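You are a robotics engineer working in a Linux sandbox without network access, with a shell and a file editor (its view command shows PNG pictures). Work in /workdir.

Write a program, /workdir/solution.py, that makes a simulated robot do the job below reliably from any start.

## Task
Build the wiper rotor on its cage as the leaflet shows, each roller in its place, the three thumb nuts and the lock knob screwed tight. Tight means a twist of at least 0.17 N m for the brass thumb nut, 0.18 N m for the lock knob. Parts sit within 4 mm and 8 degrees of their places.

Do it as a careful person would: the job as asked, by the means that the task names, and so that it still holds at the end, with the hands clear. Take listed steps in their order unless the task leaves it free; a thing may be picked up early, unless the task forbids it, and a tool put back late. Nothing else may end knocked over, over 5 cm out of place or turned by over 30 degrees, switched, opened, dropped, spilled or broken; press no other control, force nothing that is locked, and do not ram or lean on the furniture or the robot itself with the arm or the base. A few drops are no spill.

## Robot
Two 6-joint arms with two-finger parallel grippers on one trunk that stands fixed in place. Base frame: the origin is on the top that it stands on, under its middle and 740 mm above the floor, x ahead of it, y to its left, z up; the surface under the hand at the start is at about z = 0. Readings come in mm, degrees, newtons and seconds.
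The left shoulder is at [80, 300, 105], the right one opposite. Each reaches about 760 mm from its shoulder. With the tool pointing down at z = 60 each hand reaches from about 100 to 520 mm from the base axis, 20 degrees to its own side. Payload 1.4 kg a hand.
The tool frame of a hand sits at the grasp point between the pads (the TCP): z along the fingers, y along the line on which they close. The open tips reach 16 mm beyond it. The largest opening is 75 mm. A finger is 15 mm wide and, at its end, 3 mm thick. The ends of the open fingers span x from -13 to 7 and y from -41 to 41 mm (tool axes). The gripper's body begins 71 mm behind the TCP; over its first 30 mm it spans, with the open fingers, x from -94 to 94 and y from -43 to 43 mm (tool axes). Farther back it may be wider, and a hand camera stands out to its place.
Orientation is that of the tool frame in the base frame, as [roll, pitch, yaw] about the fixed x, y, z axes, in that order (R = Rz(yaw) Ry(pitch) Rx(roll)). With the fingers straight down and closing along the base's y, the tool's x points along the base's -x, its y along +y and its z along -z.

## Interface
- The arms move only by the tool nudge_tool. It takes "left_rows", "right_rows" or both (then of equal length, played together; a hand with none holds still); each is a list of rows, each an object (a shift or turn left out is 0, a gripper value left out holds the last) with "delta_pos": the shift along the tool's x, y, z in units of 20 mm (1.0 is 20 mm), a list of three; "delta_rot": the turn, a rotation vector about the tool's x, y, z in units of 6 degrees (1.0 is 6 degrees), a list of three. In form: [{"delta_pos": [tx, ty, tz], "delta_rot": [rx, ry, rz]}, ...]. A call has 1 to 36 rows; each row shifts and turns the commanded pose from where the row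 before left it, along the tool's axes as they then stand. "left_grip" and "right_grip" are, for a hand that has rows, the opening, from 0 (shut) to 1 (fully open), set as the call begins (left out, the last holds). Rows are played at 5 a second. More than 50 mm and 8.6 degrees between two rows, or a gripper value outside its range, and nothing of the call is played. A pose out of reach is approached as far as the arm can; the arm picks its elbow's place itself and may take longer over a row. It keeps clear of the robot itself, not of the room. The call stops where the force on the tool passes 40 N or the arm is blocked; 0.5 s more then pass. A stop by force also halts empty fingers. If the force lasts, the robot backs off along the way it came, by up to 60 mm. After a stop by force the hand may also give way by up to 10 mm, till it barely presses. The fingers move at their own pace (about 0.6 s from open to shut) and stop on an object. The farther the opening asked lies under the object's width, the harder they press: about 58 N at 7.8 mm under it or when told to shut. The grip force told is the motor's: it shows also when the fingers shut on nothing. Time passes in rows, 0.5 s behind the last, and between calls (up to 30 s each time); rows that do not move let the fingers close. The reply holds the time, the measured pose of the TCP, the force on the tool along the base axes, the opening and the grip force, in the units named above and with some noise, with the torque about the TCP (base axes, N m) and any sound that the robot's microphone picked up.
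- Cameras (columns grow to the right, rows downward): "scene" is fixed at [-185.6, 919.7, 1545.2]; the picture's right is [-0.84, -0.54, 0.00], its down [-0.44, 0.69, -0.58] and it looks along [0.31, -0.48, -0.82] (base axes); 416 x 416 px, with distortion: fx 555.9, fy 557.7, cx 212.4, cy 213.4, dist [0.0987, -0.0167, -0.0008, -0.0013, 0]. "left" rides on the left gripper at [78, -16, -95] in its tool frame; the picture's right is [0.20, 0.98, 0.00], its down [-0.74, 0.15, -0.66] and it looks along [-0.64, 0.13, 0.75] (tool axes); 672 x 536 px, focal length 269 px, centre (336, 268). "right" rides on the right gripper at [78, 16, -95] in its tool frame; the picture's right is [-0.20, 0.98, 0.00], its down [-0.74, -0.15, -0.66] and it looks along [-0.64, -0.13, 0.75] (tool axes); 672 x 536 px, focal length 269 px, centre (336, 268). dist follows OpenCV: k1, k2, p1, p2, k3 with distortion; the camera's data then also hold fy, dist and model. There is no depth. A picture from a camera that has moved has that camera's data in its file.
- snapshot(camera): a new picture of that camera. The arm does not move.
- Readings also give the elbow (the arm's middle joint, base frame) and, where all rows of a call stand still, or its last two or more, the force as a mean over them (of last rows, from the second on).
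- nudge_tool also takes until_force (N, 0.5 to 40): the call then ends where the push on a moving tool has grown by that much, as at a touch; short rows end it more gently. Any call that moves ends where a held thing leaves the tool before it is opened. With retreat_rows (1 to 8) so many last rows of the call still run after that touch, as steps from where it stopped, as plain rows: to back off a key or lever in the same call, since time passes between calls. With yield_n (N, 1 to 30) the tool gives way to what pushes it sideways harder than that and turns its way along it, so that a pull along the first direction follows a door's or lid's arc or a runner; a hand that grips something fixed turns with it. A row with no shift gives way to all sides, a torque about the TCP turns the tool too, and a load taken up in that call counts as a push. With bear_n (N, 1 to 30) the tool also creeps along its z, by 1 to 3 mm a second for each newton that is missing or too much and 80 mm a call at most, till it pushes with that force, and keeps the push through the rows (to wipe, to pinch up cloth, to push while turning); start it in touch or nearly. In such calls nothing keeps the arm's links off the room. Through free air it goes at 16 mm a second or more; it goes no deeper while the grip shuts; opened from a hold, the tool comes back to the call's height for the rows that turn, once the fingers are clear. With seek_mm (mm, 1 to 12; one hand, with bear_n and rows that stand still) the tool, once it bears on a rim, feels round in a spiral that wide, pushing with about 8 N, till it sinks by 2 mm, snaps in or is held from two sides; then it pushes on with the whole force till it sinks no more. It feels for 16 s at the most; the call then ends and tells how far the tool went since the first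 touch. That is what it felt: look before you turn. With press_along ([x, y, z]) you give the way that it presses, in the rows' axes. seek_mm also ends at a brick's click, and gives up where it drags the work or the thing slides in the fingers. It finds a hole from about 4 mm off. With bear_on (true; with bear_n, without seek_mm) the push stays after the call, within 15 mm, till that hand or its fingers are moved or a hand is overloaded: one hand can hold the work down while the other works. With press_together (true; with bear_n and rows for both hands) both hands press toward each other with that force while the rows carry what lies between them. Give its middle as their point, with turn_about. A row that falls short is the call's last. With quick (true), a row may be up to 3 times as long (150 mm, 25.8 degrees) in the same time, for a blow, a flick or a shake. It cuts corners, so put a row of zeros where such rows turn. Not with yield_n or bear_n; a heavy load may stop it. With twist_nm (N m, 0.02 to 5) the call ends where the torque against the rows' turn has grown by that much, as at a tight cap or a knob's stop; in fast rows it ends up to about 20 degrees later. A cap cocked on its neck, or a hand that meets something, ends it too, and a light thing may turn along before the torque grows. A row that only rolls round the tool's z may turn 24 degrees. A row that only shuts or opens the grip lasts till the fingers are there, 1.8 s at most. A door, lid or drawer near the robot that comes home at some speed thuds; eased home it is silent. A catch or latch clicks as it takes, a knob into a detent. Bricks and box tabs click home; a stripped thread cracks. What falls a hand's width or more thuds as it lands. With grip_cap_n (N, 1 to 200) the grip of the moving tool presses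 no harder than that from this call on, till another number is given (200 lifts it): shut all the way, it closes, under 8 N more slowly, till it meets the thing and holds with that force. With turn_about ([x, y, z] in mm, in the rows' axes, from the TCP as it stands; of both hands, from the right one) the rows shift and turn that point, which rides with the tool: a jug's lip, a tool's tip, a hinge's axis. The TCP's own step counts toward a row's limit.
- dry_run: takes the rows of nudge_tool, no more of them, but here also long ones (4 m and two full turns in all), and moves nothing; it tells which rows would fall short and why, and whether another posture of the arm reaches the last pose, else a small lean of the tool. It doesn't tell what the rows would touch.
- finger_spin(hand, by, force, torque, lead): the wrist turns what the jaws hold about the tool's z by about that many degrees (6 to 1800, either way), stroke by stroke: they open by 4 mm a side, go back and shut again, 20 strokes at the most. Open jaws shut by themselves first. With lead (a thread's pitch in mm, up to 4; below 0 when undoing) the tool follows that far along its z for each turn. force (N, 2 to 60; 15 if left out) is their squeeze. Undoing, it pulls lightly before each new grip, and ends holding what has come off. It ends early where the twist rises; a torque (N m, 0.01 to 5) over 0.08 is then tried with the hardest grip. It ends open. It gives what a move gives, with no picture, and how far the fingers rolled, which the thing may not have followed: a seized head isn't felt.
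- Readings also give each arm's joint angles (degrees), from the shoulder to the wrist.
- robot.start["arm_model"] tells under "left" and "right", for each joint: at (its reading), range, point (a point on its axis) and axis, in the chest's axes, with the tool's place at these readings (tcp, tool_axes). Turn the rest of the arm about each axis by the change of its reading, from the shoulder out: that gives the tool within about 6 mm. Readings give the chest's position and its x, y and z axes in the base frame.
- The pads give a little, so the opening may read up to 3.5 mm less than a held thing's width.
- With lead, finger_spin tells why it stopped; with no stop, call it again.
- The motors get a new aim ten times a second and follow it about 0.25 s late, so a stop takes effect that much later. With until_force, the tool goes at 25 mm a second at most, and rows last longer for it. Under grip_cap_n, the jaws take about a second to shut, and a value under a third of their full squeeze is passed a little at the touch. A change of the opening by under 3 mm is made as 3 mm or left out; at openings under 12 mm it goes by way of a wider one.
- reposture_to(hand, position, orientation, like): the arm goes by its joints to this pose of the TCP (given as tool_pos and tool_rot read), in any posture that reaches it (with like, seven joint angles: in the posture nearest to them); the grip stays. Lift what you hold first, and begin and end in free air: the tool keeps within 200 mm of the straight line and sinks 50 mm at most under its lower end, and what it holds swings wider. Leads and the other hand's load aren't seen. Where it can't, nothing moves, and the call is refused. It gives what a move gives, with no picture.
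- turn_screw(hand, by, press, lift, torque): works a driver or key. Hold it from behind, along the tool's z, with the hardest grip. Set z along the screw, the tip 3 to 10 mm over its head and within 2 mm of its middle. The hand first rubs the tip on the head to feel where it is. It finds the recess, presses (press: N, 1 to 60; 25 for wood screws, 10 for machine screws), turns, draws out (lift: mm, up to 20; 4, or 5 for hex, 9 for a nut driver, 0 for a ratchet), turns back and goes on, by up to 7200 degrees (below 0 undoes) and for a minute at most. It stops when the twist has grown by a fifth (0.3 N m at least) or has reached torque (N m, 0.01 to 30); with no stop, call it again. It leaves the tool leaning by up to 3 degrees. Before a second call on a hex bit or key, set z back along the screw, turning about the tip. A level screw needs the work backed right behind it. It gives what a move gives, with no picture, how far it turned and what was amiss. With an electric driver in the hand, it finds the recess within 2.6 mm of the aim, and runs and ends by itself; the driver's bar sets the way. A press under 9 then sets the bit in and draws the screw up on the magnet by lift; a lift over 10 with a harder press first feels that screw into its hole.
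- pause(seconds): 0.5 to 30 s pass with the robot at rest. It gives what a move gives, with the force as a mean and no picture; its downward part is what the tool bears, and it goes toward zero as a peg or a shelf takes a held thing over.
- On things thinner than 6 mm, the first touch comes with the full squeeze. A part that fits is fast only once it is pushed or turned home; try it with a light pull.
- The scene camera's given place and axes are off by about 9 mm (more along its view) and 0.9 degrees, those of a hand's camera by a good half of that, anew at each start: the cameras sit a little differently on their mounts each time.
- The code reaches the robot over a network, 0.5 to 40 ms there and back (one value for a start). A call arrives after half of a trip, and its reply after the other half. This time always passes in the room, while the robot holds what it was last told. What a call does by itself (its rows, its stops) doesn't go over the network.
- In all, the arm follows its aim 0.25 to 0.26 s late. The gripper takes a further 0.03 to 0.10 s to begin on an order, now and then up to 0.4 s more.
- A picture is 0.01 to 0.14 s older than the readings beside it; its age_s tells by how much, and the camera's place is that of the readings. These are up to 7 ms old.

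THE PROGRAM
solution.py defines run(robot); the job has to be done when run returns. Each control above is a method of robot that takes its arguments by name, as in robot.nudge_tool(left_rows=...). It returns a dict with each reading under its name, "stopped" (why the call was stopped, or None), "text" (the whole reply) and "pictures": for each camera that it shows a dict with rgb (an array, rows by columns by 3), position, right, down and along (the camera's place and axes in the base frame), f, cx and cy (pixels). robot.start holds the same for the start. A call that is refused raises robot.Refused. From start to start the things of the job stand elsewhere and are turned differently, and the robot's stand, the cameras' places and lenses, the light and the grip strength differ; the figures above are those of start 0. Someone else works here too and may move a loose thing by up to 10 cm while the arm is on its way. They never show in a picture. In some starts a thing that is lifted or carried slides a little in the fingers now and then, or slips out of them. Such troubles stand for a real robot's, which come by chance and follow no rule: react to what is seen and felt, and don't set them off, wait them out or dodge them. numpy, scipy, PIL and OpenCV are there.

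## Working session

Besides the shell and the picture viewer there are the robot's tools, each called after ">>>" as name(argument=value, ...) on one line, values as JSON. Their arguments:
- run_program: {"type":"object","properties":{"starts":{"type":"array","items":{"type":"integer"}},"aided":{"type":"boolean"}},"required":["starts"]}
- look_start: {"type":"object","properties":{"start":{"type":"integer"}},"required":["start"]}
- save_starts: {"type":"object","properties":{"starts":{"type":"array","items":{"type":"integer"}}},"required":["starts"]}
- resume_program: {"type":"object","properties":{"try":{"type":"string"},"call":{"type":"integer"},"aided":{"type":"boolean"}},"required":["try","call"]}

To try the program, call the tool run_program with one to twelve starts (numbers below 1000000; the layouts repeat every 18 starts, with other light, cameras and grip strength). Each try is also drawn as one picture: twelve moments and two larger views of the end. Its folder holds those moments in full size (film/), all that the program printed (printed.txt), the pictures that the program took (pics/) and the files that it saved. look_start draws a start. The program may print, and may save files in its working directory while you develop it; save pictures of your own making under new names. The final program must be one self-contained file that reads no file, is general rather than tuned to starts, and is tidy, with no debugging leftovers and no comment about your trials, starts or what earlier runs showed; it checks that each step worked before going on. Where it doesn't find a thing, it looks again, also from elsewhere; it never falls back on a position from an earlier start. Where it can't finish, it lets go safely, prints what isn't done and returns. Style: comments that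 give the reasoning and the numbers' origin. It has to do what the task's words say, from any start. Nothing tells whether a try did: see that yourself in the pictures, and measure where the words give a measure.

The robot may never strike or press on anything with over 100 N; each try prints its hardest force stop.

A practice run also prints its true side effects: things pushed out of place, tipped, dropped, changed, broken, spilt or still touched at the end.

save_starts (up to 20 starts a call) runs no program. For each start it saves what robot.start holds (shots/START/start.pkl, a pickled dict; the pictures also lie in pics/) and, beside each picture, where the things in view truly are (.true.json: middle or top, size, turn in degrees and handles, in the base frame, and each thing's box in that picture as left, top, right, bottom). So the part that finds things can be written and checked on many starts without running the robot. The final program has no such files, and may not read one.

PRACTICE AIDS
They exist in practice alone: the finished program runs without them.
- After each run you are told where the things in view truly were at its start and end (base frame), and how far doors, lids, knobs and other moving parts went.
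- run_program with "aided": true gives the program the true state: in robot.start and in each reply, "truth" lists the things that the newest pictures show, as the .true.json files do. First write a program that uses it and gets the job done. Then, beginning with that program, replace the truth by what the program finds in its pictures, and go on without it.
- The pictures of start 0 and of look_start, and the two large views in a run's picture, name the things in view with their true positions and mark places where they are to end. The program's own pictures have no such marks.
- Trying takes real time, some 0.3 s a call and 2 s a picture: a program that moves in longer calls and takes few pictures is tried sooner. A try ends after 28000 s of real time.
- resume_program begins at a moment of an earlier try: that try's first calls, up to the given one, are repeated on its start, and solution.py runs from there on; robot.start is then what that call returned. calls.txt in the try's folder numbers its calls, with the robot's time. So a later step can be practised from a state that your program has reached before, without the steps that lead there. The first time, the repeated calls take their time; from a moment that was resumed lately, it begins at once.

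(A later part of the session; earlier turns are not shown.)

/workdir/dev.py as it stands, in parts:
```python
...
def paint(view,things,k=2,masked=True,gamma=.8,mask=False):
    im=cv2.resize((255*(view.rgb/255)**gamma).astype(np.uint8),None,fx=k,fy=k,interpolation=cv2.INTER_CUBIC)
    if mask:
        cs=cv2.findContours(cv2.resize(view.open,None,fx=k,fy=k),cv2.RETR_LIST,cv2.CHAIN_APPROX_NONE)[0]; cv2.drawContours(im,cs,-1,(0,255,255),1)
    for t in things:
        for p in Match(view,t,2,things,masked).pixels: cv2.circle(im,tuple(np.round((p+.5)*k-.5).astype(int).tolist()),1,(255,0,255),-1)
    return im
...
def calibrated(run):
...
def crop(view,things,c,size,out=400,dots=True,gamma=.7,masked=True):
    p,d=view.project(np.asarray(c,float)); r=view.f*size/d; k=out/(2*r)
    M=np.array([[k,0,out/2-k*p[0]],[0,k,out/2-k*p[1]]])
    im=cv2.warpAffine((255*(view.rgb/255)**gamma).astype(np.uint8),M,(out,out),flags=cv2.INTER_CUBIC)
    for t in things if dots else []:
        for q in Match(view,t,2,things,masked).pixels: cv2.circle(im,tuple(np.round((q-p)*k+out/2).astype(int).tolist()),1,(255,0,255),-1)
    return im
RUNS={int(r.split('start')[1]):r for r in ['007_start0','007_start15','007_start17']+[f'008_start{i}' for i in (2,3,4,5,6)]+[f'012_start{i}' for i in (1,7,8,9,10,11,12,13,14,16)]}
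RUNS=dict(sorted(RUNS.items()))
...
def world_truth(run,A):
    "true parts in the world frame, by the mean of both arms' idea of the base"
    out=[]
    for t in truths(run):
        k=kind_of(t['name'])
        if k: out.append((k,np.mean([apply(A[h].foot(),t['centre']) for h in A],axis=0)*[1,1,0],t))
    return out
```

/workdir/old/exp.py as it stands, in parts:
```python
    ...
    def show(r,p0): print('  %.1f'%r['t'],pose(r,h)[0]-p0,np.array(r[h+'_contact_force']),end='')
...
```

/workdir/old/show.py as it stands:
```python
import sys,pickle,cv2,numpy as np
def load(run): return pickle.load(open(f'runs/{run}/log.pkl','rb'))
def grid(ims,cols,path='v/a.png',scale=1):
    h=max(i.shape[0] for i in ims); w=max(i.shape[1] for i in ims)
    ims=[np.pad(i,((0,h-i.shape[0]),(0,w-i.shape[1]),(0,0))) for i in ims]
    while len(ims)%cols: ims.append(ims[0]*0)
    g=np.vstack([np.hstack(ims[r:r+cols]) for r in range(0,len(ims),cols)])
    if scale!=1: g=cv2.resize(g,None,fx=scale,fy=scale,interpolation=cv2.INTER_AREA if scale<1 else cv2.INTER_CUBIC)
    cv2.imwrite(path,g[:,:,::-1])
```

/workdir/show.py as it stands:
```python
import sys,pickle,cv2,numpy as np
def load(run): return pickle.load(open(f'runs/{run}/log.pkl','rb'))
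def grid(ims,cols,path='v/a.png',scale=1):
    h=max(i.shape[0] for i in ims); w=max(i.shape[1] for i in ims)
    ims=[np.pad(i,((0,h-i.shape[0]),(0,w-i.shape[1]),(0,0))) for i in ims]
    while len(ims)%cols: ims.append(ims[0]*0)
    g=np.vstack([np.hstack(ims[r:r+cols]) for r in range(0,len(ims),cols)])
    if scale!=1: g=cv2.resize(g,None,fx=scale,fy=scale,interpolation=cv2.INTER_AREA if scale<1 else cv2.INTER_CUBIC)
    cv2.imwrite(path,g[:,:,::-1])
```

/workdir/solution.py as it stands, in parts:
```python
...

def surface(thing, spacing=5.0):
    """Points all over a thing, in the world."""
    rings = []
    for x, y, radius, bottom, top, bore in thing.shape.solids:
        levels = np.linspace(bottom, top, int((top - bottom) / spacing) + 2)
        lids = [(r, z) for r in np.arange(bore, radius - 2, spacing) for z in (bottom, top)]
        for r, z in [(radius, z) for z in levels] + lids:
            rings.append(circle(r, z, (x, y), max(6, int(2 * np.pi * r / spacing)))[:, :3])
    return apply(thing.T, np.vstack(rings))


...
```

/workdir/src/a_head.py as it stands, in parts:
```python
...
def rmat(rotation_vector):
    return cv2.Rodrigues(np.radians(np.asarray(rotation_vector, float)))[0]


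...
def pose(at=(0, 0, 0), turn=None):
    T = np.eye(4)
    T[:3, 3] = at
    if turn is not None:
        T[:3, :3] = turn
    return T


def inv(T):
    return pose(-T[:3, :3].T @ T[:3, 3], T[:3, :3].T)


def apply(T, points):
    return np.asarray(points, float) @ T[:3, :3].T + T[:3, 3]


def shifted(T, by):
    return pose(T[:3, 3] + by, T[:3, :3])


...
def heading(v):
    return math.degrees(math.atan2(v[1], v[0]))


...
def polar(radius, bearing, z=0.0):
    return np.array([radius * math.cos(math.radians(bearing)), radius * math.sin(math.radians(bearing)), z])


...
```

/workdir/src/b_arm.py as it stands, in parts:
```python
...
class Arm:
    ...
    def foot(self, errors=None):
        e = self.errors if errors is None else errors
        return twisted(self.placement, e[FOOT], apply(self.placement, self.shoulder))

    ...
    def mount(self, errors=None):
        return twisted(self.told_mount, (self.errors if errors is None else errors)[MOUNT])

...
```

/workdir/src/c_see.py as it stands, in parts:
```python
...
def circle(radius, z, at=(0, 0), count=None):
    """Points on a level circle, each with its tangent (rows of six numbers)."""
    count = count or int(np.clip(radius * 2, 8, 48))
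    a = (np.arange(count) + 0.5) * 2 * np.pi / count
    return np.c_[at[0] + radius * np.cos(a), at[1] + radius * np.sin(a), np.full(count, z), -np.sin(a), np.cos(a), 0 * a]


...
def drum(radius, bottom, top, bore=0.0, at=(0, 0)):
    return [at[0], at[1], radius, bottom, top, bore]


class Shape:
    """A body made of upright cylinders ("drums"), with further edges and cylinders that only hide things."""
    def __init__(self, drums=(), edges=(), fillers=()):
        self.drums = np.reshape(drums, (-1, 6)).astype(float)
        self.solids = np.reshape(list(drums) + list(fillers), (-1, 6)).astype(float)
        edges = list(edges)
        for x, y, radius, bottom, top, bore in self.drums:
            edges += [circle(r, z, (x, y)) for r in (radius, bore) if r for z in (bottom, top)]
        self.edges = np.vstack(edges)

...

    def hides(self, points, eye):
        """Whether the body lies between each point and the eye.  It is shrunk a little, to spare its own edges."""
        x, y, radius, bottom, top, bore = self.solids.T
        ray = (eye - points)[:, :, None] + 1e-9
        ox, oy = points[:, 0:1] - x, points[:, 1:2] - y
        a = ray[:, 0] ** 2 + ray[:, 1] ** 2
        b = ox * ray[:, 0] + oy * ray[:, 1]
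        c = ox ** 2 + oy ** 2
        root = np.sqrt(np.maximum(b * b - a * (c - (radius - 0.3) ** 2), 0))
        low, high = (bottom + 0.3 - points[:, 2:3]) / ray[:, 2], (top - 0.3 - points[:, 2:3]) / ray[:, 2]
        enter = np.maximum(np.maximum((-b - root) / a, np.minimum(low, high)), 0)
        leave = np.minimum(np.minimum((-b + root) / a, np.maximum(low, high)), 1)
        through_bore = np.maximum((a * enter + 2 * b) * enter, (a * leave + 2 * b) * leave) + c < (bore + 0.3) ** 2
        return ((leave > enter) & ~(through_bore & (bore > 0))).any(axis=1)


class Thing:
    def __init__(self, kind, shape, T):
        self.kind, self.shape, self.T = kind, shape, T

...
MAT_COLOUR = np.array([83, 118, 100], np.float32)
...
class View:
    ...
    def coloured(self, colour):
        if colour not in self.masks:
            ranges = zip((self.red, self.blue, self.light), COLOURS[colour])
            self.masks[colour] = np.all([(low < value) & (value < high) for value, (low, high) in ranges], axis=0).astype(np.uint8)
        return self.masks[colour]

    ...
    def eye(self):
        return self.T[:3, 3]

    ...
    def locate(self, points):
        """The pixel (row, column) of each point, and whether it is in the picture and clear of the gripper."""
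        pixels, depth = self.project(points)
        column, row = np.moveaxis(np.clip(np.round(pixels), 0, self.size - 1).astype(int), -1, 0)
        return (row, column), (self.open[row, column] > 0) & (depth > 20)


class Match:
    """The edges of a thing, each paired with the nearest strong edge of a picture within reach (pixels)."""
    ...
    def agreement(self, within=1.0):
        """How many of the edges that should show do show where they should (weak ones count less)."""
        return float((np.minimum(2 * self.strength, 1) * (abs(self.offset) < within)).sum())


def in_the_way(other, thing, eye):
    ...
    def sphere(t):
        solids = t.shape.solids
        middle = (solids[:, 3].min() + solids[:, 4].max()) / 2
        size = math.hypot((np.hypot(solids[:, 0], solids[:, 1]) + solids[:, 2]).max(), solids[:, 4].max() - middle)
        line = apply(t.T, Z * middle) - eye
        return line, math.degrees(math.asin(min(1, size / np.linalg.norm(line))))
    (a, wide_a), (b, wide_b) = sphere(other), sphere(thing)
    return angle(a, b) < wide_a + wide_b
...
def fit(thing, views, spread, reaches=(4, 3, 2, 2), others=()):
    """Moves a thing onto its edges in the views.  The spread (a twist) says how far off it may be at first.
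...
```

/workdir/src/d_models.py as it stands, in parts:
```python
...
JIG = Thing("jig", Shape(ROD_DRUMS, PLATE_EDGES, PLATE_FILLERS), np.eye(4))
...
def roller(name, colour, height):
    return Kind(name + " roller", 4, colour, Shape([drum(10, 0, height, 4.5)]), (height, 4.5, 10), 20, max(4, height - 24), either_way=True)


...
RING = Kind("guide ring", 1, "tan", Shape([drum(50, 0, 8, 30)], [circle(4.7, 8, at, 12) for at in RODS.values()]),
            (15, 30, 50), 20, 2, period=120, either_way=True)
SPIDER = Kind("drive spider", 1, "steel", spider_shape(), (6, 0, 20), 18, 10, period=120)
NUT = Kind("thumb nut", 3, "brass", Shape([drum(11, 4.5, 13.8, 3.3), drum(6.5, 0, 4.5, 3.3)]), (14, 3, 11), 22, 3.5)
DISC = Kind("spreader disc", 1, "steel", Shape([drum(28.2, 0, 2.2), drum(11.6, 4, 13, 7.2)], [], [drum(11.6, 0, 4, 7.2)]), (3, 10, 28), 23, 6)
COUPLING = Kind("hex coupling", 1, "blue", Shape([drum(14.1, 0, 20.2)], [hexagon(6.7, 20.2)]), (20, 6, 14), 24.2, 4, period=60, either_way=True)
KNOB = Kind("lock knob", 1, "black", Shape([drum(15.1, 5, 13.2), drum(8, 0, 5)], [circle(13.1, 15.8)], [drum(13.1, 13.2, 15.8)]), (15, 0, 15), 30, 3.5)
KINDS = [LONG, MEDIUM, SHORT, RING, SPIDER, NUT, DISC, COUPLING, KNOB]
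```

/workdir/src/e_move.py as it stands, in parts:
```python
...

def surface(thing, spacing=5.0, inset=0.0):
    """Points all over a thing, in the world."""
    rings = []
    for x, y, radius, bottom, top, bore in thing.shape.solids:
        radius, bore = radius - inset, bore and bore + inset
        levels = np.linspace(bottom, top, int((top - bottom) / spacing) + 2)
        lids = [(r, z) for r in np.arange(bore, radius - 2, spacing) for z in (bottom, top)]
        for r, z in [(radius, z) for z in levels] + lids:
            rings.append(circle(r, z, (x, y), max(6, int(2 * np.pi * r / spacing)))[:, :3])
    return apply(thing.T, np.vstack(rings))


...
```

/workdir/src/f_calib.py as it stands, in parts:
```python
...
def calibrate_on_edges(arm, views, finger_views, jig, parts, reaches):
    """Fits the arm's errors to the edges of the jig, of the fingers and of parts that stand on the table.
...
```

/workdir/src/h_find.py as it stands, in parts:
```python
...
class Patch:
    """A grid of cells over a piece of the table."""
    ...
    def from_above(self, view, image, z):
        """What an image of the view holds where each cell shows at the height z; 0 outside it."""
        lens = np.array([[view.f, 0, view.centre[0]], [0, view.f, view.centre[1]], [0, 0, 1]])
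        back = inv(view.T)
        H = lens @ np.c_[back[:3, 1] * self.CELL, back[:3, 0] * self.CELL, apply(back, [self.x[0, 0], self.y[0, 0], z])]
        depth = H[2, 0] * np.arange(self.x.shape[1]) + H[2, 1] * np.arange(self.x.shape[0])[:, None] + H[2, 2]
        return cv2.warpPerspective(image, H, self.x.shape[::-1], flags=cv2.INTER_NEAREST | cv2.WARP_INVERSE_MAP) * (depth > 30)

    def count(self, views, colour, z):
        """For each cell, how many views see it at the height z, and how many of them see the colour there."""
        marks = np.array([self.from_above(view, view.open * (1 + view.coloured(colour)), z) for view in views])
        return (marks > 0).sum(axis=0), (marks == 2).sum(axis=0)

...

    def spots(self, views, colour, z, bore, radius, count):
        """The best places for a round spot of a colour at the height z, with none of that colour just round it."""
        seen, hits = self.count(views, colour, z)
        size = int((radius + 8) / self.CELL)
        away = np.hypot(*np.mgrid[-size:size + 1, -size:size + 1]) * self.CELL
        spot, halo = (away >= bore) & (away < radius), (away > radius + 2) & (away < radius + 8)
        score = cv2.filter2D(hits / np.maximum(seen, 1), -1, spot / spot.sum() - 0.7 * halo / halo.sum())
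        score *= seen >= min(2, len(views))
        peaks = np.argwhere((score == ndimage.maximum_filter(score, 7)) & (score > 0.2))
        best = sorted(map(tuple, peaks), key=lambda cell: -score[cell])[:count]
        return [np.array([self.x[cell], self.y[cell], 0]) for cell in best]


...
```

```bash
cd /workdir && export OMP_NUM_THREADS=1 && python3 - <<'E'
s=open('/workdir/src/h_find.py').read()
i=s.index('    def spots(')
s=s[:i]+'''    def spots(self, votes, patterns, count):
        """The best places for any of the patterns (parts at the origin): votes on its face, and none just round it."""
        size = int((patterns[0].kind.size + 8) / self.CELL)
        cells = np.mgrid[-size:size + 1, -size:size + 1].reshape(2, -1).T * self.CELL
        scores = []
        for pattern in patterns:
            face = on_face(pattern, cells).reshape(2 * size + 1, -1)
            away = ndimage.distance_transform_edt(~ndimage.binary_fill_holes(face), self.CELL)
            halo = (away > 3.5) & (away < 9.5)
            scores.append(cv2.filter2D(votes, -1, face / face.sum() - 0.7 * halo / halo.sum()))
        score, which = np.max(scores, axis=0), np.argmax(scores, axis=0)
        peaks = np.argwhere((score == ndimage.maximum_filter(score, 7)) & (score > 0.2))
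        best = sorted(map(tuple, peaks), key=lambda cell: -score[cell])[:count]
        return [shifted(patterns[which[cell]].T, [self.x[cell], self.y[cell], 0]) for cell in best]


def face_level(part):
    """The height of the face that shows a part's colour best: flanks mirror the mat, faces that look up do not."""
    return apply(part.T, Z * part.kind.face)[2]


def on_face(part, places):
    return part.shape.contains(apply(inv(part.T), np.c_[places, np.full(len(places), face_level(part) - 0.5)]))


def colour_share(part, views):
    """How much of a part's face has its colour in the views."""
    size = part.kind.size
    places = part.at[:2] + np.mgrid[-size:size:2, -size:size:2].reshape(2, -1).T
    places = places[on_face(part, places)]
    points = np.c_[places, np.full(len(places), face_level(part))]
    shares = [view.coloured(part.kind.colour)[pixel][clear].mean()
              for view in views for pixel, clear in [view.locate(points)] if clear.any()]
    return float(np.median(shares)) if shares else 0.0


def good_views(thing, views, count=5):
    """The views that show most of a thing, from near by."""
    points = surface(thing, 9)
    shares = [view.locate(points)[1].mean() for view in views]
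    ranked = sorted(zip(shares, views), key=lambda pair: np.linalg.norm(pair[1].eye - thing.at) / (pair[0] + 0.01) ** 3)
    return [view for share, view in ranked if share > 0.6][:count]


ON_TABLE = np.array([8, 8, 0.01, 0.01, 0.01, 20])  # how far off a first guess of a standing part may be
ANYHOW = np.array([8, 8, 8, 10, 10, 20])


def best_turn(part, views, others):
    """Turns a part about its own axis to where its edges fit best."""
    turned = [part.kind.at(part.T @ pose(turn=rmat(Z * by))) for by in np.arange(0, part.kind.period, 5)]
    part.T = max(turned, key=lambda t: sum(Match(view, t, 3, others).agreement(1.5) for view in views)).T


def examine(kind, T, views, others):
    """Fits a part of this kind, from a rough pose, to the views.  Returns how well it fits (0 to 1) and the part."""
    part = kind.at(T)
    views = good_views(part, views)
    if not views:
        return 0.0, part
    # The ring often leans on its stand; all else stands level.
    spread = ANYHOW if kind is RING else ON_TABLE
    fit(part, views, spread, (10, 8, 6, 5, 4, 3) if kind is RING else (6, 4, 3), others)
    if kind in (RING, COUPLING):
        best_turn(part, views[:3], others)
    share, _ = fit(part, views, spread, (3, 2, 2), others)
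    return share * (0.4 + 0.6 * colour_share(part, views)), part


def candidates(kind, views, patch, others):
    """Parts of a kind that may stand on the patch, each with its score."""
    turns = range(0, 120, 10) if kind is SPIDER else [0]
    patterns = [kind.at(pose(Z * 7 * (kind is RING), rmat(Z * turn))) for turn in turns]
    seen, hits = patch.count(views, kind.colour, face_level(patterns[0]))
    votes = hits / np.maximum(seen, min(2, len(views)))
    return [examine(kind, T, views, others) for T in patch.spots(votes, patterns, kind.count + 4)]


def overlap(a, b):
    return np.linalg.norm((a.at - b.at)[:2]) < 0.6 * (min(a.kind.radius, 28) + min(b.kind.radius, 28))


def find_parts(wanted, views, patch, known):
    """Finds as many as it can of the wanted parts (a list of kinds); the best fit wins where two lie at one place."""
    scored = [pair for kind in KINDS if kind in wanted for pair in candidates(kind, views, patch, [JIG] + known)]
    found = []
    for score, part in sorted(scored, key=lambda pair: -pair[0]):
        missing = wanted.count(part.kind) > sum(other.kind is part.kind for other in found)
        if score > 0.55 and missing and not any(overlap(part, other) for other in found + known):
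            part.score = score
            found.append(part)
    return found


'''
open('/workdir/src/h_find.py','w').write(s)
s=open('/workdir/src/e_move.py').read()
s=s.replace('''def surface(thing, spacing=5.0, inset=0.0):''','''def surface(thing, spacing=5.0):''').replace('''        radius, bore = radius - inset, bore and bore + inset
''','')
open('/workdir/src/e_move.py','w').write(s)
s=open('/workdir/src/c_see.py').read()
s=s.replace('''    def hides(self, points, eye):
        """Whether the body''','''    def contains(self, points):
        x, y, radius, bottom, top, bore = self.solids.T
        away = np.hypot(points[:, 0:1] - x, points[:, 1:2] - y)
        return ((away >= bore) & (away < radius) & (points[:, 2:3] > bottom) & (points[:, 2:3] < top)).any(axis=1)

    def hides(self, points, eye):
        """Whether the body''')
open('/workdir/src/c_see.py','w').write(s)
s=open('/workdir/src/d_models.py').read()
s=s.replace('(height, 4.5, 10)','height').replace('(15, 30, 50)','8').replace('(6, 0, 20)','6').replace('(14, 3, 11)','13.8').replace('(3, 10, 28)','2.2').replace('(20, 6, 14)','20.2').replace('(15, 0, 15)','13.2')
s=s.replace('''solids[:, 2]).max()

    def at''','''solids[:, 2]).max()
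        self.size = max(self.radius, min(self.height, 45))

    def at''')
open('/workdir/src/d_models.py','w').write(s)
s=open('/workdir/dev.py').read()
s=s.replace("out.append((k,np.mean([apply(A[h].foot(),t['centre']) for h in A],axis=0)*[1,1,0],t))","out.append((k,apply(base_of(A),t['centre'])*[1,1,0],t))")
s+='''def base_of(A):
    l,r=[apply(A[h].foot(),A[h].shoulder) for h in ('left','right')]; R=rmat(Z*(heading(l-r)-90))
    return pose((l+r)/2*[1,1,0]-R@[60,0,0],R)
'''
open('/workdir/dev.py','w').write(s)
E
cat > t1.py <<'E'
exec(open('dev.py').read())
for s in map(int,sys.argv[1:]):
    run=RUNS[s]; A,V=calibrated(run); views=V['left']+V['right']; W=world_truth(run,A); B=base_of(A)
    J=inv(B)[:3,3]; P=Patch(-J[:2]+[-120,-720],-J[:2]+[720,720]); t0=time.time()
    F=find_parts([k for k in KINDS for i in range(k.count)],views,P,[])
    e=[(min([np.linalg.norm((p.at-c)[:2]) for p in F if p.kind is k]+[99]),k.name,t['centre']) for k,c,t in W]
    print(s,len(F),'jig',J[:2].round(),round(heading(inv(B)[:3,0]),1),'err %.1f'%np.median([x[0] for x in e]),[x[1:] for x in e if x[0]>8],[(p.kind.name,round(p.score,2),apply(inv(B),p.at)[:2].round()) for p in F if p.score<.72],[k.name for k in KINDS if sum(p.kind is k for p in F)<k.count],flush=True)
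    pickle.dump([(p.kind.name,p.T) for p in F],open(f'v/parts{s}.pkl','wb'))
E
(python3 t1.py 0 1 2 3 4 5 6 7 8 > v/o1.txt 2>&1 & python3 t1.py 9 10 11 12 13 14 15 16 17 > v/o2.txt 2>&1; wait); cat v/o1.txt v/o2.txt
```

```text
0 20 jig [366. -76.] -1.4 err 8.6 [('short roller', [213.0, -44.0, 11.0]), ('guide ring', [394.0, -294.0, 15.0]), ('medium roller', [264.0, -26.0, 16.0]), ('short roller', [461.0, 39.0, 11.0]), ('long roller', [400.0, 37.0, 21.0]), ('drive spider', [312.0, -516.0, 37.0]), ('spreader disc', [163.0, -189.0, 7.0]), ('hex coupling', [492.0, -68.0, 10.0]), ('thumb nut', [578.0, -365.0, 7.0])] [] []
1 20 jig [372.  27.] -0.4 err 3.5 [] [] []
2 20 jig [ 379. -168.] 0.8 err 3.7 [('guide ring', [338.0, -382.0, 11.0]), ('spreader disc', [346.0, -514.0, 7.0])] [('thumb nut', 0.67, array([  93., -135.]))] []
3 20 jig [384.  19.] -1.9 err 15.3 [('short roller', [359.0, 286.0, 11.0]), ('medium roller', [419.0, 186.0, 16.0]), ('short roller', [554.0, 83.0, 11.0]), ('long roller', [135.0, 96.0, 21.0]), ('medium roller', [226.0, 442.0, 16.0]), ('guide ring', [426.0, -135.0, 14.0]), ('medium roller', [446.0, 358.0, 16.0]), ('long roller', [424.0, 226.0, 21.0]), ('short roller', [212.0, 266.0, 11.0]), ('medium roller', [251.0, 148.0, 16.0]), ('short roller', [230.0, 212.0, 11.0]), ('long roller', [343.0, 135.0, 21.0]), ('drive spider', [582.0, -176.0, 37.0]), ('hex coupling', [281.0, -90.0, 10.0])] [] []
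4 20 jig [377. -71.] -0.3 err 2.9 [('drive spider', [245.0, -376.0, 37.0])] [] []
5 20 jig [383. 114.] -2.4 err 18.9 [('long roller', [368.0, 294.0, 21.0]), ('short roller', [353.0, 480.0, 11.0]), ('medium roller', [286.0, 299.0, 16.0]), ('short roller', [266.0, 431.0, 11.0]), ('long roller', [227.0, 77.0, 21.0]), ('medium roller', [188.0, 318.0, 16.0]), ('guide ring', [392.0, -40.0, 16.0]), ('medium roller', [390.0, 342.0, 16.0]), ('long roller', [107.0, 469.0, 21.0]), ('short roller', [423.0, 561.0, 11.0]), ('medium roller', [423.0, 425.0, 16.0]), ('short roller', [244.0, 383.0, 11.0]), ('long roller', [197.0, 175.0, 21.0]), ('hex coupling', [111.0, 158.0, 10.0]), ('thumb nut', [324.0, 226.0, 7.0]), ('thumb nut', [270.0, 146.0, 7.0])] [] []
6 20 jig [383. -56.] 2.4 err 16.6 [('long roller', [277.0, -15.0, 21.0]), ('short roller', [231.0, -239.0, 11.0]), ('medium roller', [290.0, 198.0, 16.0]), ('short roller', [438.0, 99.0, 11.0]), ('long roller', [169.0, 251.0, 21.0]), ('medium roller', [487.0, 14.0, 16.0]), ('guide ring', [338.0, -253.0, 11.0]), ('medium roller', [405.0, 368.0, 16.0]), ('short roller', [466.0, 226.0, 11.0]), ('medium roller', [287.0, 81.0, 16.0]), ('long roller', [284.0, -106.0, 21.0]), ('drive spider', [496.0, -431.0, 37.0]), ('spreader disc', [235.0, -457.0, 7.0]), ('hex coupling', [502.0, -182.0, 10.0]), ('thumb nut', [332.0, -352.0, 7.0])] [] []
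7 19 jig [ 320. -123.] -0.6 err 5.6 [('spreader disc', [481.0, -406.0, 7.0]), ('hex coupling', [203.0, -504.0, 10.0]), ('thumb nut', [214.0, -460.0, 7.0])] [('lock knob', 0.6, array([  60., -452.]))] ['thumb nut']
8 20 jig [330.  23.] -0.8 err 7.6 [('long roller', [367.0, 138.0, 21.0]), ('medium roller', [174.0, 274.0, 16.0]), ('short roller', [290.0, 182.0, 11.0]), ('medium roller', [555.0, -19.0, 16.0]), ('long roller', [386.0, 192.0, 21.0]), ('spreader disc', [372.0, -297.0, 7.0])] [] []
9 20 jig [384. -63.] 1.0 err 8.8 [('short roller', [236.0, -32.0, 11.0]), ('medium roller', [324.0, -171.0, 16.0]), ('guide ring', [536.0, -204.0, 4.0]), ('long roller', [461.0, 222.0, 21.0]), ('medium roller', [359.0, 215.0, 16.0]), ('long roller', [282.0, 104.0, 21.0]), ('drive spider', [392.0, -489.0, 37.0]), ('spreader disc', [289.0, -316.0, 7.0]), ('hex coupling', [275.0, -194.0, 10.0]), ('thumb nut', [248.0, -244.0, 7.0]), ('short roller', [460.0, 125.0, 11.0])] [] []
10 20 jig [ 364. -123.] -0.1 err 10.7 [('long roller', [428.0, 90.0, 21.0]), ('short roller', [226.0, 255.0, 11.0]), ('long roller', [350.0, 125.0, 21.0]), ('medium roller', [469.0, -61.0, 16.0]), ('guide ring', [479.0, -312.0, 10.0]), ('medium roller', [376.0, 285.0, 16.0]), ('long roller', [267.0, 131.0, 21.0]), ('short roller', [110.0, 106.0, 11.0]), ('medium roller', [68.0, -38.0, 16.0]), ('short roller', [335.0, 53.0, 11.0]), ('long roller', [157.0, 147.0, 21.0]), ('drive spider', [513.0, -488.0, 37.0]), ('spreader disc', [377.0, -456.0, 7.0]), ('hex coupling', [240.0, -117.0, 10.0]), ('thumb nut', [175.0, -183.0, 7.0]), ('thumb nut', [279.0, -351.0, 7.0]), ('medium roller', [448.0, 144.0, 16.0]), ('short roller', [391.0, 178.0, 11.0]), ('thumb nut', [268.0, -226.0, 7.0])] [] []
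11 20 jig [ 374. -180.] -1.8 err 11.0 [('long roller', [352.0, -43.0, 21.0]), ('short roller', [277.0, -282.0, 11.0]), ('medium roller', [374.0, 48.0, 16.0]), ('long roller', [396.0, 268.0, 21.0]), ('guide ring', [418.0, -344.0, 16.0]), ('long roller', [300.0, 91.0, 21.0]), ('drive spider', [267.0, -597.0, 37.0]), ('spreader disc', [412.0, -532.0, 7.0]), ('hex coupling', [278.0, -398.0, 10.0]), ('thumb nut', [527.0, -461.0, 7.0]), ('thumb nut', [301.0, -348.0, 7.0]), ('medium roller', [226.0, 246.0, 16.0]), ('medium roller', [374.0, 134.0, 16.0]), ('short roller', [330.0, 174.0, 11.0])] [] []
12 18 jig [ 333. -126.] -1.1 err 12.2 [('long roller', [298.0, 27.0, 21.0]), ('short roller', [231.0, 289.0, 11.0]), ('medium roller', [228.0, -124.0, 16.0]), ('short roller', [209.0, 39.0, 11.0]), ('long roller', [366.0, 59.0, 21.0]), ('medium roller', [369.0, 171.0, 16.0]), ('guide ring', [418.0, -328.0, 11.0]), ('medium roller', [185.0, -119.0, 16.0]), ('long roller', [302.0, 209.0, 21.0]), ('short roller', [171.0, -47.0, 11.0]), ('medium roller', [249.0, 141.0, 16.0]), ('short roller', [325.0, 155.0, 11.0]), ('long roller', [338.0, -23.0, 21.0]), ('drive spider', [225.0, -209.0, 37.0]), ('hex coupling', [418.0, -184.0, 10.0])] [('lock knob', 0.68, array([ 141., -332.]))] ['thumb nut']
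13 20 jig [ 374. -167.] 0.4 err 4.1 [('drive spider', [589.0, -493.0, 37.0])] [] []
14 20 jig [372. -17.] 1.0 err 6.7 [('long roller', [354.0, 431.0, 21.0]), ('short roller', [317.0, 268.0, 11.0]), ('long roller', [215.0, 343.0, 21.0]), ('medium roller', [399.0, 335.0, 16.0]), ('medium roller', [477.0, 224.0, 16.0]), ('short roller', [460.0, 300.0, 11.0])] [] []
15 20 jig [363. 236.] 1.2 err 16.5 [('long roller', [31.0, 447.0, 21.0]), ('short roller', [419.0, 360.0, 11.0]), ('medium roller', [434.0, 484.0, 16.0]), ('short roller', [413.0, 411.0, 11.0]), ('long roller', [484.0, 617.0, 21.0]), ('medium roller', [279.0, 325.0, 16.0]), ('guide ring', [469.0, 54.0, 11.0]), ('medium roller', [329.0, 537.0, 16.0]), ('long roller', [278.0, 274.0, 21.0]), ('short roller', [424.0, 623.0, 11.0]), ('medium roller', [272.0, 624.0, 16.0]), ('short roller', [357.0, 387.0, 11.0]), ('long roller', [289.0, 379.0, 21.0]), ('spreader disc', [249.0, 126.0, 7.0]), ('hex coupling', [187.0, 250.0, 10.0]), ('thumb nut', [497.0, 230.0, 7.0]), ('thumb nut', [118.0, 64.0, 7.0])] [] []
16 20 jig [320. -69.] 0.0 err 5.7 [('drive spider', [530.0, -325.0, 37.0])] [] []
17 20 jig [ 372. -270.] 0.1 err 3.1 [] [] []
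```

```bash
cd /workdir && export OMP_NUM_THREADS=1 && cat >> dev.py <<'E'
def found_parts(s): return [[k for k in KINDS if k.name==n][0].at(T) for n,T in pickle.load(open(f'/workdir/v/parts{s}.pkl','rb'))]
def mosaic(views,low,high,z=10,cell=1.):
    P=Patch.__new__(Patch); P.CELL=cell; P.__init__(low,high); acc=0; n=0
    for v in views:
        m=P.from_above(v,v.open,z)[...,None]*1./(np.sqrt((P.x-v.eye[0])**2+(P.y-v.eye[1])**2+v.eye[2]**2)[...,None]/300)**8
        acc=acc+m*np.dstack([P.from_above(v,np.ascontiguousarray(v.rgb[...,c]*MAT_COLOUR[c]/v.mat[c]),z) for c in range(3)]); n=n+m
    return np.clip(acc/(n+1e-9),0,255).astype(np.uint8)[::-1,::-1].copy()
E
cat > t1.py <<'E'
exec(open('dev.py').read())
ims=[]
for s in (7,12):
    run=RUNS[s]; A,V=calibrated(run); views=V['left']+V['right']; B=base_of(A)
    J=inv(B)[:3,3]; lo,hi=-J[:2]+[-120,-720],-J[:2]+[600,0]; im=mosaic(views,lo,hi)
    for p in found_parts(s): cv2.circle(im,(int(hi[1]-p.at[1]),int(hi[0]-p.at[0])),int(p.kind.radius+6),(255,0,255),1)
    ims.append(im)
    print([(round(sc,2),(p.at+J)[:2].round(),len(good_views(p,views))) for sc,p in candidates(NUT,views,Patch(lo,hi),[JIG])])
grid(ims,2)
E
python3 t1.py
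```

```text
[(0.93, array([ 484., -104.]), 5), (0.92, array([217., -69.]), 5), (0.17, array([ 288., -179.]), 5), (0.27, array([ 207., -455.]), 5)]
[(0.95, array([495., -89.]), 5), (0.32, array([ 298., -410.]), 5), (0.32, array([ 286., -485.]), 5), (0.19, array([ 304., -179.]), 5)]
```

View /workdir/v/a.png

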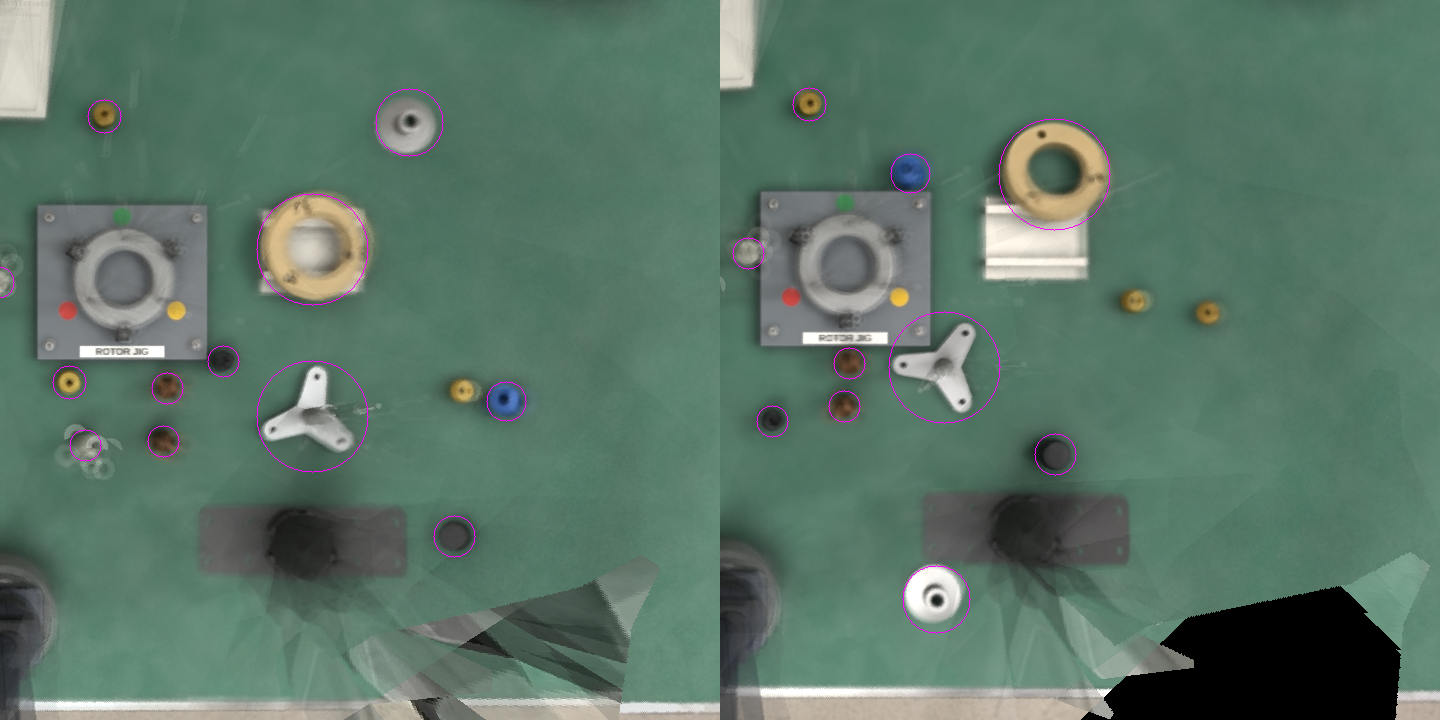

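```bash
cd /workdir && export OMP_NUM_THREADS=1 && cat > t1.py <<'E'
exec(open('dev.py').read())
ims=[]
for s in (7,12):
    run=RUNS[s]; A,V=calibrated(run); views=V['left']+V['right']; B=base_of(A)
    J=inv(B)[:3,3]; lo,hi=-J[:2]+[-120,-720],-J[:2]+[600,0]
    sc,p=[c for c in candidates(NUT,views,Patch(lo,hi),[JIG]) if (c[1].at+J)[1]<-400][0]
    vs=good_views(p,views); print(colour_share(p,vs),[(v.n,round(Match(v,p,2).agreement()/len(Match(v,p,2).offset),2)) for v in vs])
    ims+=[crop(v,[p],p.at+Z*7,30,240) for v in vs]
    for h in V: print(h,A[h].errors,A[h].mount()[:3,3]-A[h].told_mount[:3,3])
    parts=found_parts(s)
    for h in V: calibrate_on_edges(A[h],V[h],[v for v in V[h] if v.gap>70],JIG,[p for p in parts if p.kind is not RING],(4,3,3,2))
    for h in V: print(h,A[h].errors)
    print([(round(sc,2),(p.at+J)[:2].round()) for sc,p in candidates(NUT,views,Patch(lo,hi),[JIG])])
grid(ims,5)
E
python3 t1.py
```

```text
0.4883720930232558 [(17, 0.25), (16, 0.26), (15, 0.48), (11, 0.65), (22, 0.33)]
left [-7.76 -8.55  0.19  0.22 -1.46  0.78 -0.    0.99 -0.48  0.57 -0.52 -2.83  0.    0.03  0.05  0.3   1.01  0.51  1.06  0.07 -1.83 -0.21  0.39 -0.18] [ 1.06  0.07 -1.83]
right [-1.06  5.48  0.83  0.21 -1.23 -1.1  -0.    0.55  0.11  1.48  0.19 -0.08  0.    0.04  0.06  0.33  1.39  0.52  0.81  0.72  7.74 -0.49 -0.09  0.11] [0.81 0.72 7.74]
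left [-8.45 -7.02  2.62  0.24 -1.43  0.73 -0.    1.02 -0.13  0.09 -0.51 -2.73  0.    0.04  0.06  0.28  0.76  0.45  1.14  0.06 -1.81 -0.23  0.35 -0.17]
right [-2.13  4.43  2.3   0.13 -1.12 -1.07 -0.    0.82 -0.16  1.4   0.17 -0.02  0.    0.05  0.07  0.36  1.07  0.51  0.94  0.65  7.69 -0.48 -0.15  0.06]
[(0.93, array([ 484., -104.])), (0.94, array([217., -69.])), (0.17, array([ 290., -176.])), (0.26, array([ 207., -456.]))]
0.7325581395348837 [(17, 0.44), (16, 0.41), (15, 0.24), (8, 0.46), (29, 0.38)]
left [-28.52  22.11   1.43   0.2   -0.92   1.44  -0.     0.66  -0.89  -3.32  -2.02  -1.04   0.     0.03   0.05   0.31   0.87   0.52   5.92   4.15  -4.3   -0.47   1.09   0.05] [ 5.92  4.15 -4.3 ]
right [-14.24  -6.81   0.98  -0.07  -1.08  -1.62  -0.     0.31  -0.06  -1.27  -1.34   0.58   0.     0.04   0.06   0.35   1.25   0.51  -2.97  -2.94   4.6   -0.03   0.38   0.08] [-2.97 -2.94  4.6 ]
left [-29.78  22.5    3.9    0.27  -0.86   1.54  -0.     0.66  -0.55  -3.7   -2.05  -0.99   0.     0.03   0.06   0.26   0.73   0.5    6.02   4.2   -4.31  -0.48   1.05   0.08]
right [-14.94  -7.93   2.39  -0.22  -1.09  -1.55  -0.     0.39   0.04  -1.57  -1.38   0.6    0.     0.03   0.07   0.39   0.96   0.5   -2.96  -2.8    4.56   0.     0.37   0.13]
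[(0.94, array([495., -89.])), (0.9, array([ 298., -415.])), (0.27, array([ 286., -482.])), (0.21, array([ 304., -179.]))]
```

View /workdir/v/a.png

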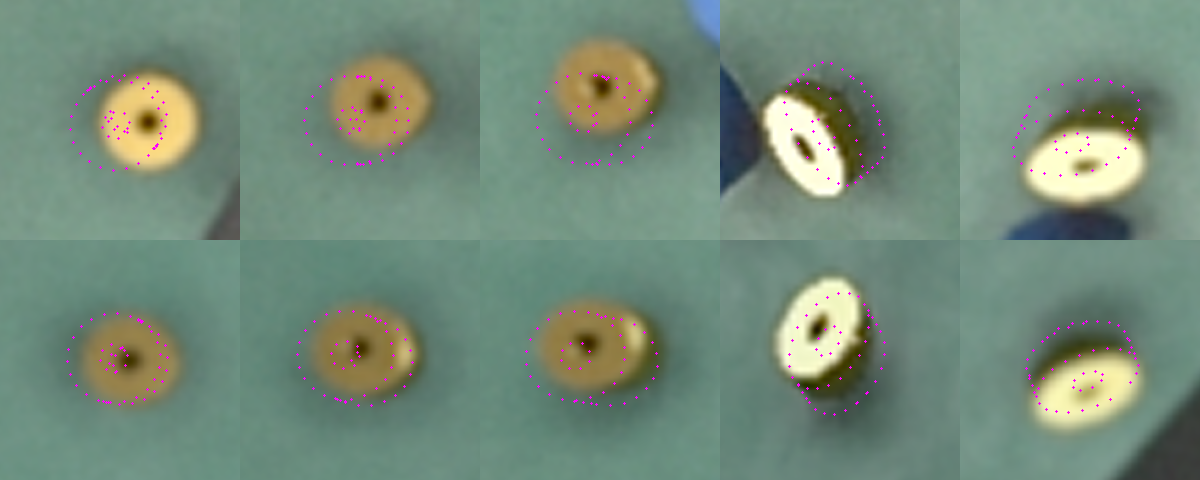

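```bash
cd /workdir && export OMP_NUM_THREADS=1 && python3 - <<'E'
s=open('/workdir/src/h_find.py').read()
i=s.index('def best_turn'); j=s.index('def candidates')
s=s[:i]+'''def choose_pose(part, poses, views, others):
    """Gives a part that one of the poses at which most of its edges show."""
    part.T = max(poses, key=lambda T: sum(Match(view, part.kind.at(T), 3, others).agreement(1.5) for view in views))


def examine(kind, T, views, others):
    """Fits a part of this kind, from a rough pose, to the views.  Returns how well it fits (0 to 1) and the part."""
    part = kind.at(T)
    views = good_views(part, views)
    if not views:
        return 0.0, part
    # The ring often leans on its stand; all else stands level.
    spread = ANYHOW if kind is RING else ON_TABLE
    around = [T] + [shifted(T, polar(radius, bearing + 30 * radius)) for radius in (3, 6) for bearing in range(0, 360, 60)]
    choose_pose(part, around, views[:3], others)
    fit(part, views, spread, (10, 8, 6, 5, 4, 3) if kind is RING else (4, 3, 3), others)
    if kind in (RING, COUPLING):
        choose_pose(part, [part.T @ pose(turn=rmat(Z * by)) for by in range(0, kind.period, 5)], views[:3], others)
    share, _ = fit(part, views, spread, (3, 2, 2), others)
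    return share * (0.4 + 0.6 * colour_share(part, views)), part


'''+s[j:]
open('/workdir/src/h_find.py','w').write(s)
E
cat > t1.py <<'E'
exec(open('dev.py').read())
for s in map(int,sys.argv[1:]):
    run=RUNS[s]; A,V=calibrated(run); views=V['left']+V['right']; B=base_of(A)
    J=inv(B)[:3,3]; P=Patch(-J[:2]+[-120,-720],-J[:2]+[720,720]); t0=time.time()
    F=find_parts([k for k in KINDS for i in range(k.count)],views,P,[]); t=time.time()-t0
    pickle.dump([(p.kind.name,p.T) for p in F],open(f'v/parts{s}.pkl','wb'))
    zs=[]
    for p in F:
        if p.kind is not RING:
            c=p.kind.at(p.T.copy()); fit(c,good_views(p,views,12),[3,3,5,.01,.01,5],(3,2,2,2),[JIG]); zs.append((np.linalg.norm(p.at),c.at[2]))
    zs=np.array(zs)
    print(s,len(F),'%.0fs'%t,'z near %.1f far %.1f'%(np.median(zs[zs[:,0]<190,1]),np.median(zs[zs[:,0]>190,1])),[(p.kind.name,round(p.score,2)) for p in F if p.score<.72],[k.name for k in KINDS if sum(p.kind is k for p in F)<k.count],flush=True)
E
(python3 t1.py 0 1 2 3 4 5 6 7 8 > v/o1.txt 2>&1 & python3 t1.py 9 10 11 12 13 14 15 16 17 > v/o2.txt 2>&1; wait); cat v/o1.txt v/o2.txt
```

```text
0 20 6s z near 0.4 far 0.6 [] []
1 20 7s z near 0.5 far 0.6 [] []
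2 20 7s z near 0.4 far 0.6 [('thumb nut', 0.67)] []
3 20 6s z near 0.4 far 0.3 [] []
4 20 4s z near 0.5 far 0.8 [] []
5 20 3s z near 0.4 far 0.5 [] []
6 20 3s z near 0.4 far 0.8 [] []
7 20 3s z near 0.4 far 0.5 [('lock knob', 0.59)] []
8 20 4s z near 0.5 far 0.5 [] []
9 20 7s z near 0.4 far 0.6 [] []
10 20 6s z near 0.5 far 0.3 [] []
11 20 7s z near 0.3 far 0.4 [] []
12 20 7s z near 0.5 far 0.6 [('lock knob', 0.71)] []
13 20 3s z near 0.3 far 0.5 [] []
14 20 4s z near 0.5 far 0.5 [] []
15 20 3s z near 0.6 far 0.7 [] []
16 20 4s z near 0.6 far 0.4 [] []
17 20 3s z near 0.5 far 0.6 [] []
```

```bash
cd /workdir && export OMP_NUM_THREADS=1 && cat > t1.py <<'E'
exec(open('dev.py').read())
A,V=calibrated(RUNS[12]); B=base_of(A)
tr=Thing('t',Shape([drum(20,20,500),drum(52,0,20)]),B)
vs=sorted(V['left']+V['right'],key=lambda v:-v.locate(apply(B,np.array([[0,0,z] for z in range(0,300,10)],float)))[1].sum())[:2]
ims=[paint(v,[tr],1) for v in vs]
ims+=[cv2.resize(cv2.imread(f'runs/{RUNS[s]}/pics/'+sorted(f for f in os.listdir(f'runs/{RUNS[s]}/pics') if 'scene.png' in f)[0])[...,::-1],(536,536)) if any('scene.png' in f for f in os.listdir(f'runs/{RUNS[s]}/pics')) else cv2.resize(np.asarray(pickle.load(open(f'shots/{s}/start.pkl','rb'))['pictures']['scene']['rgb']),(536,536)) for s in (12,15)]
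grid(ims,2)
E
python3 t1.py
```

```text
(no output)
```

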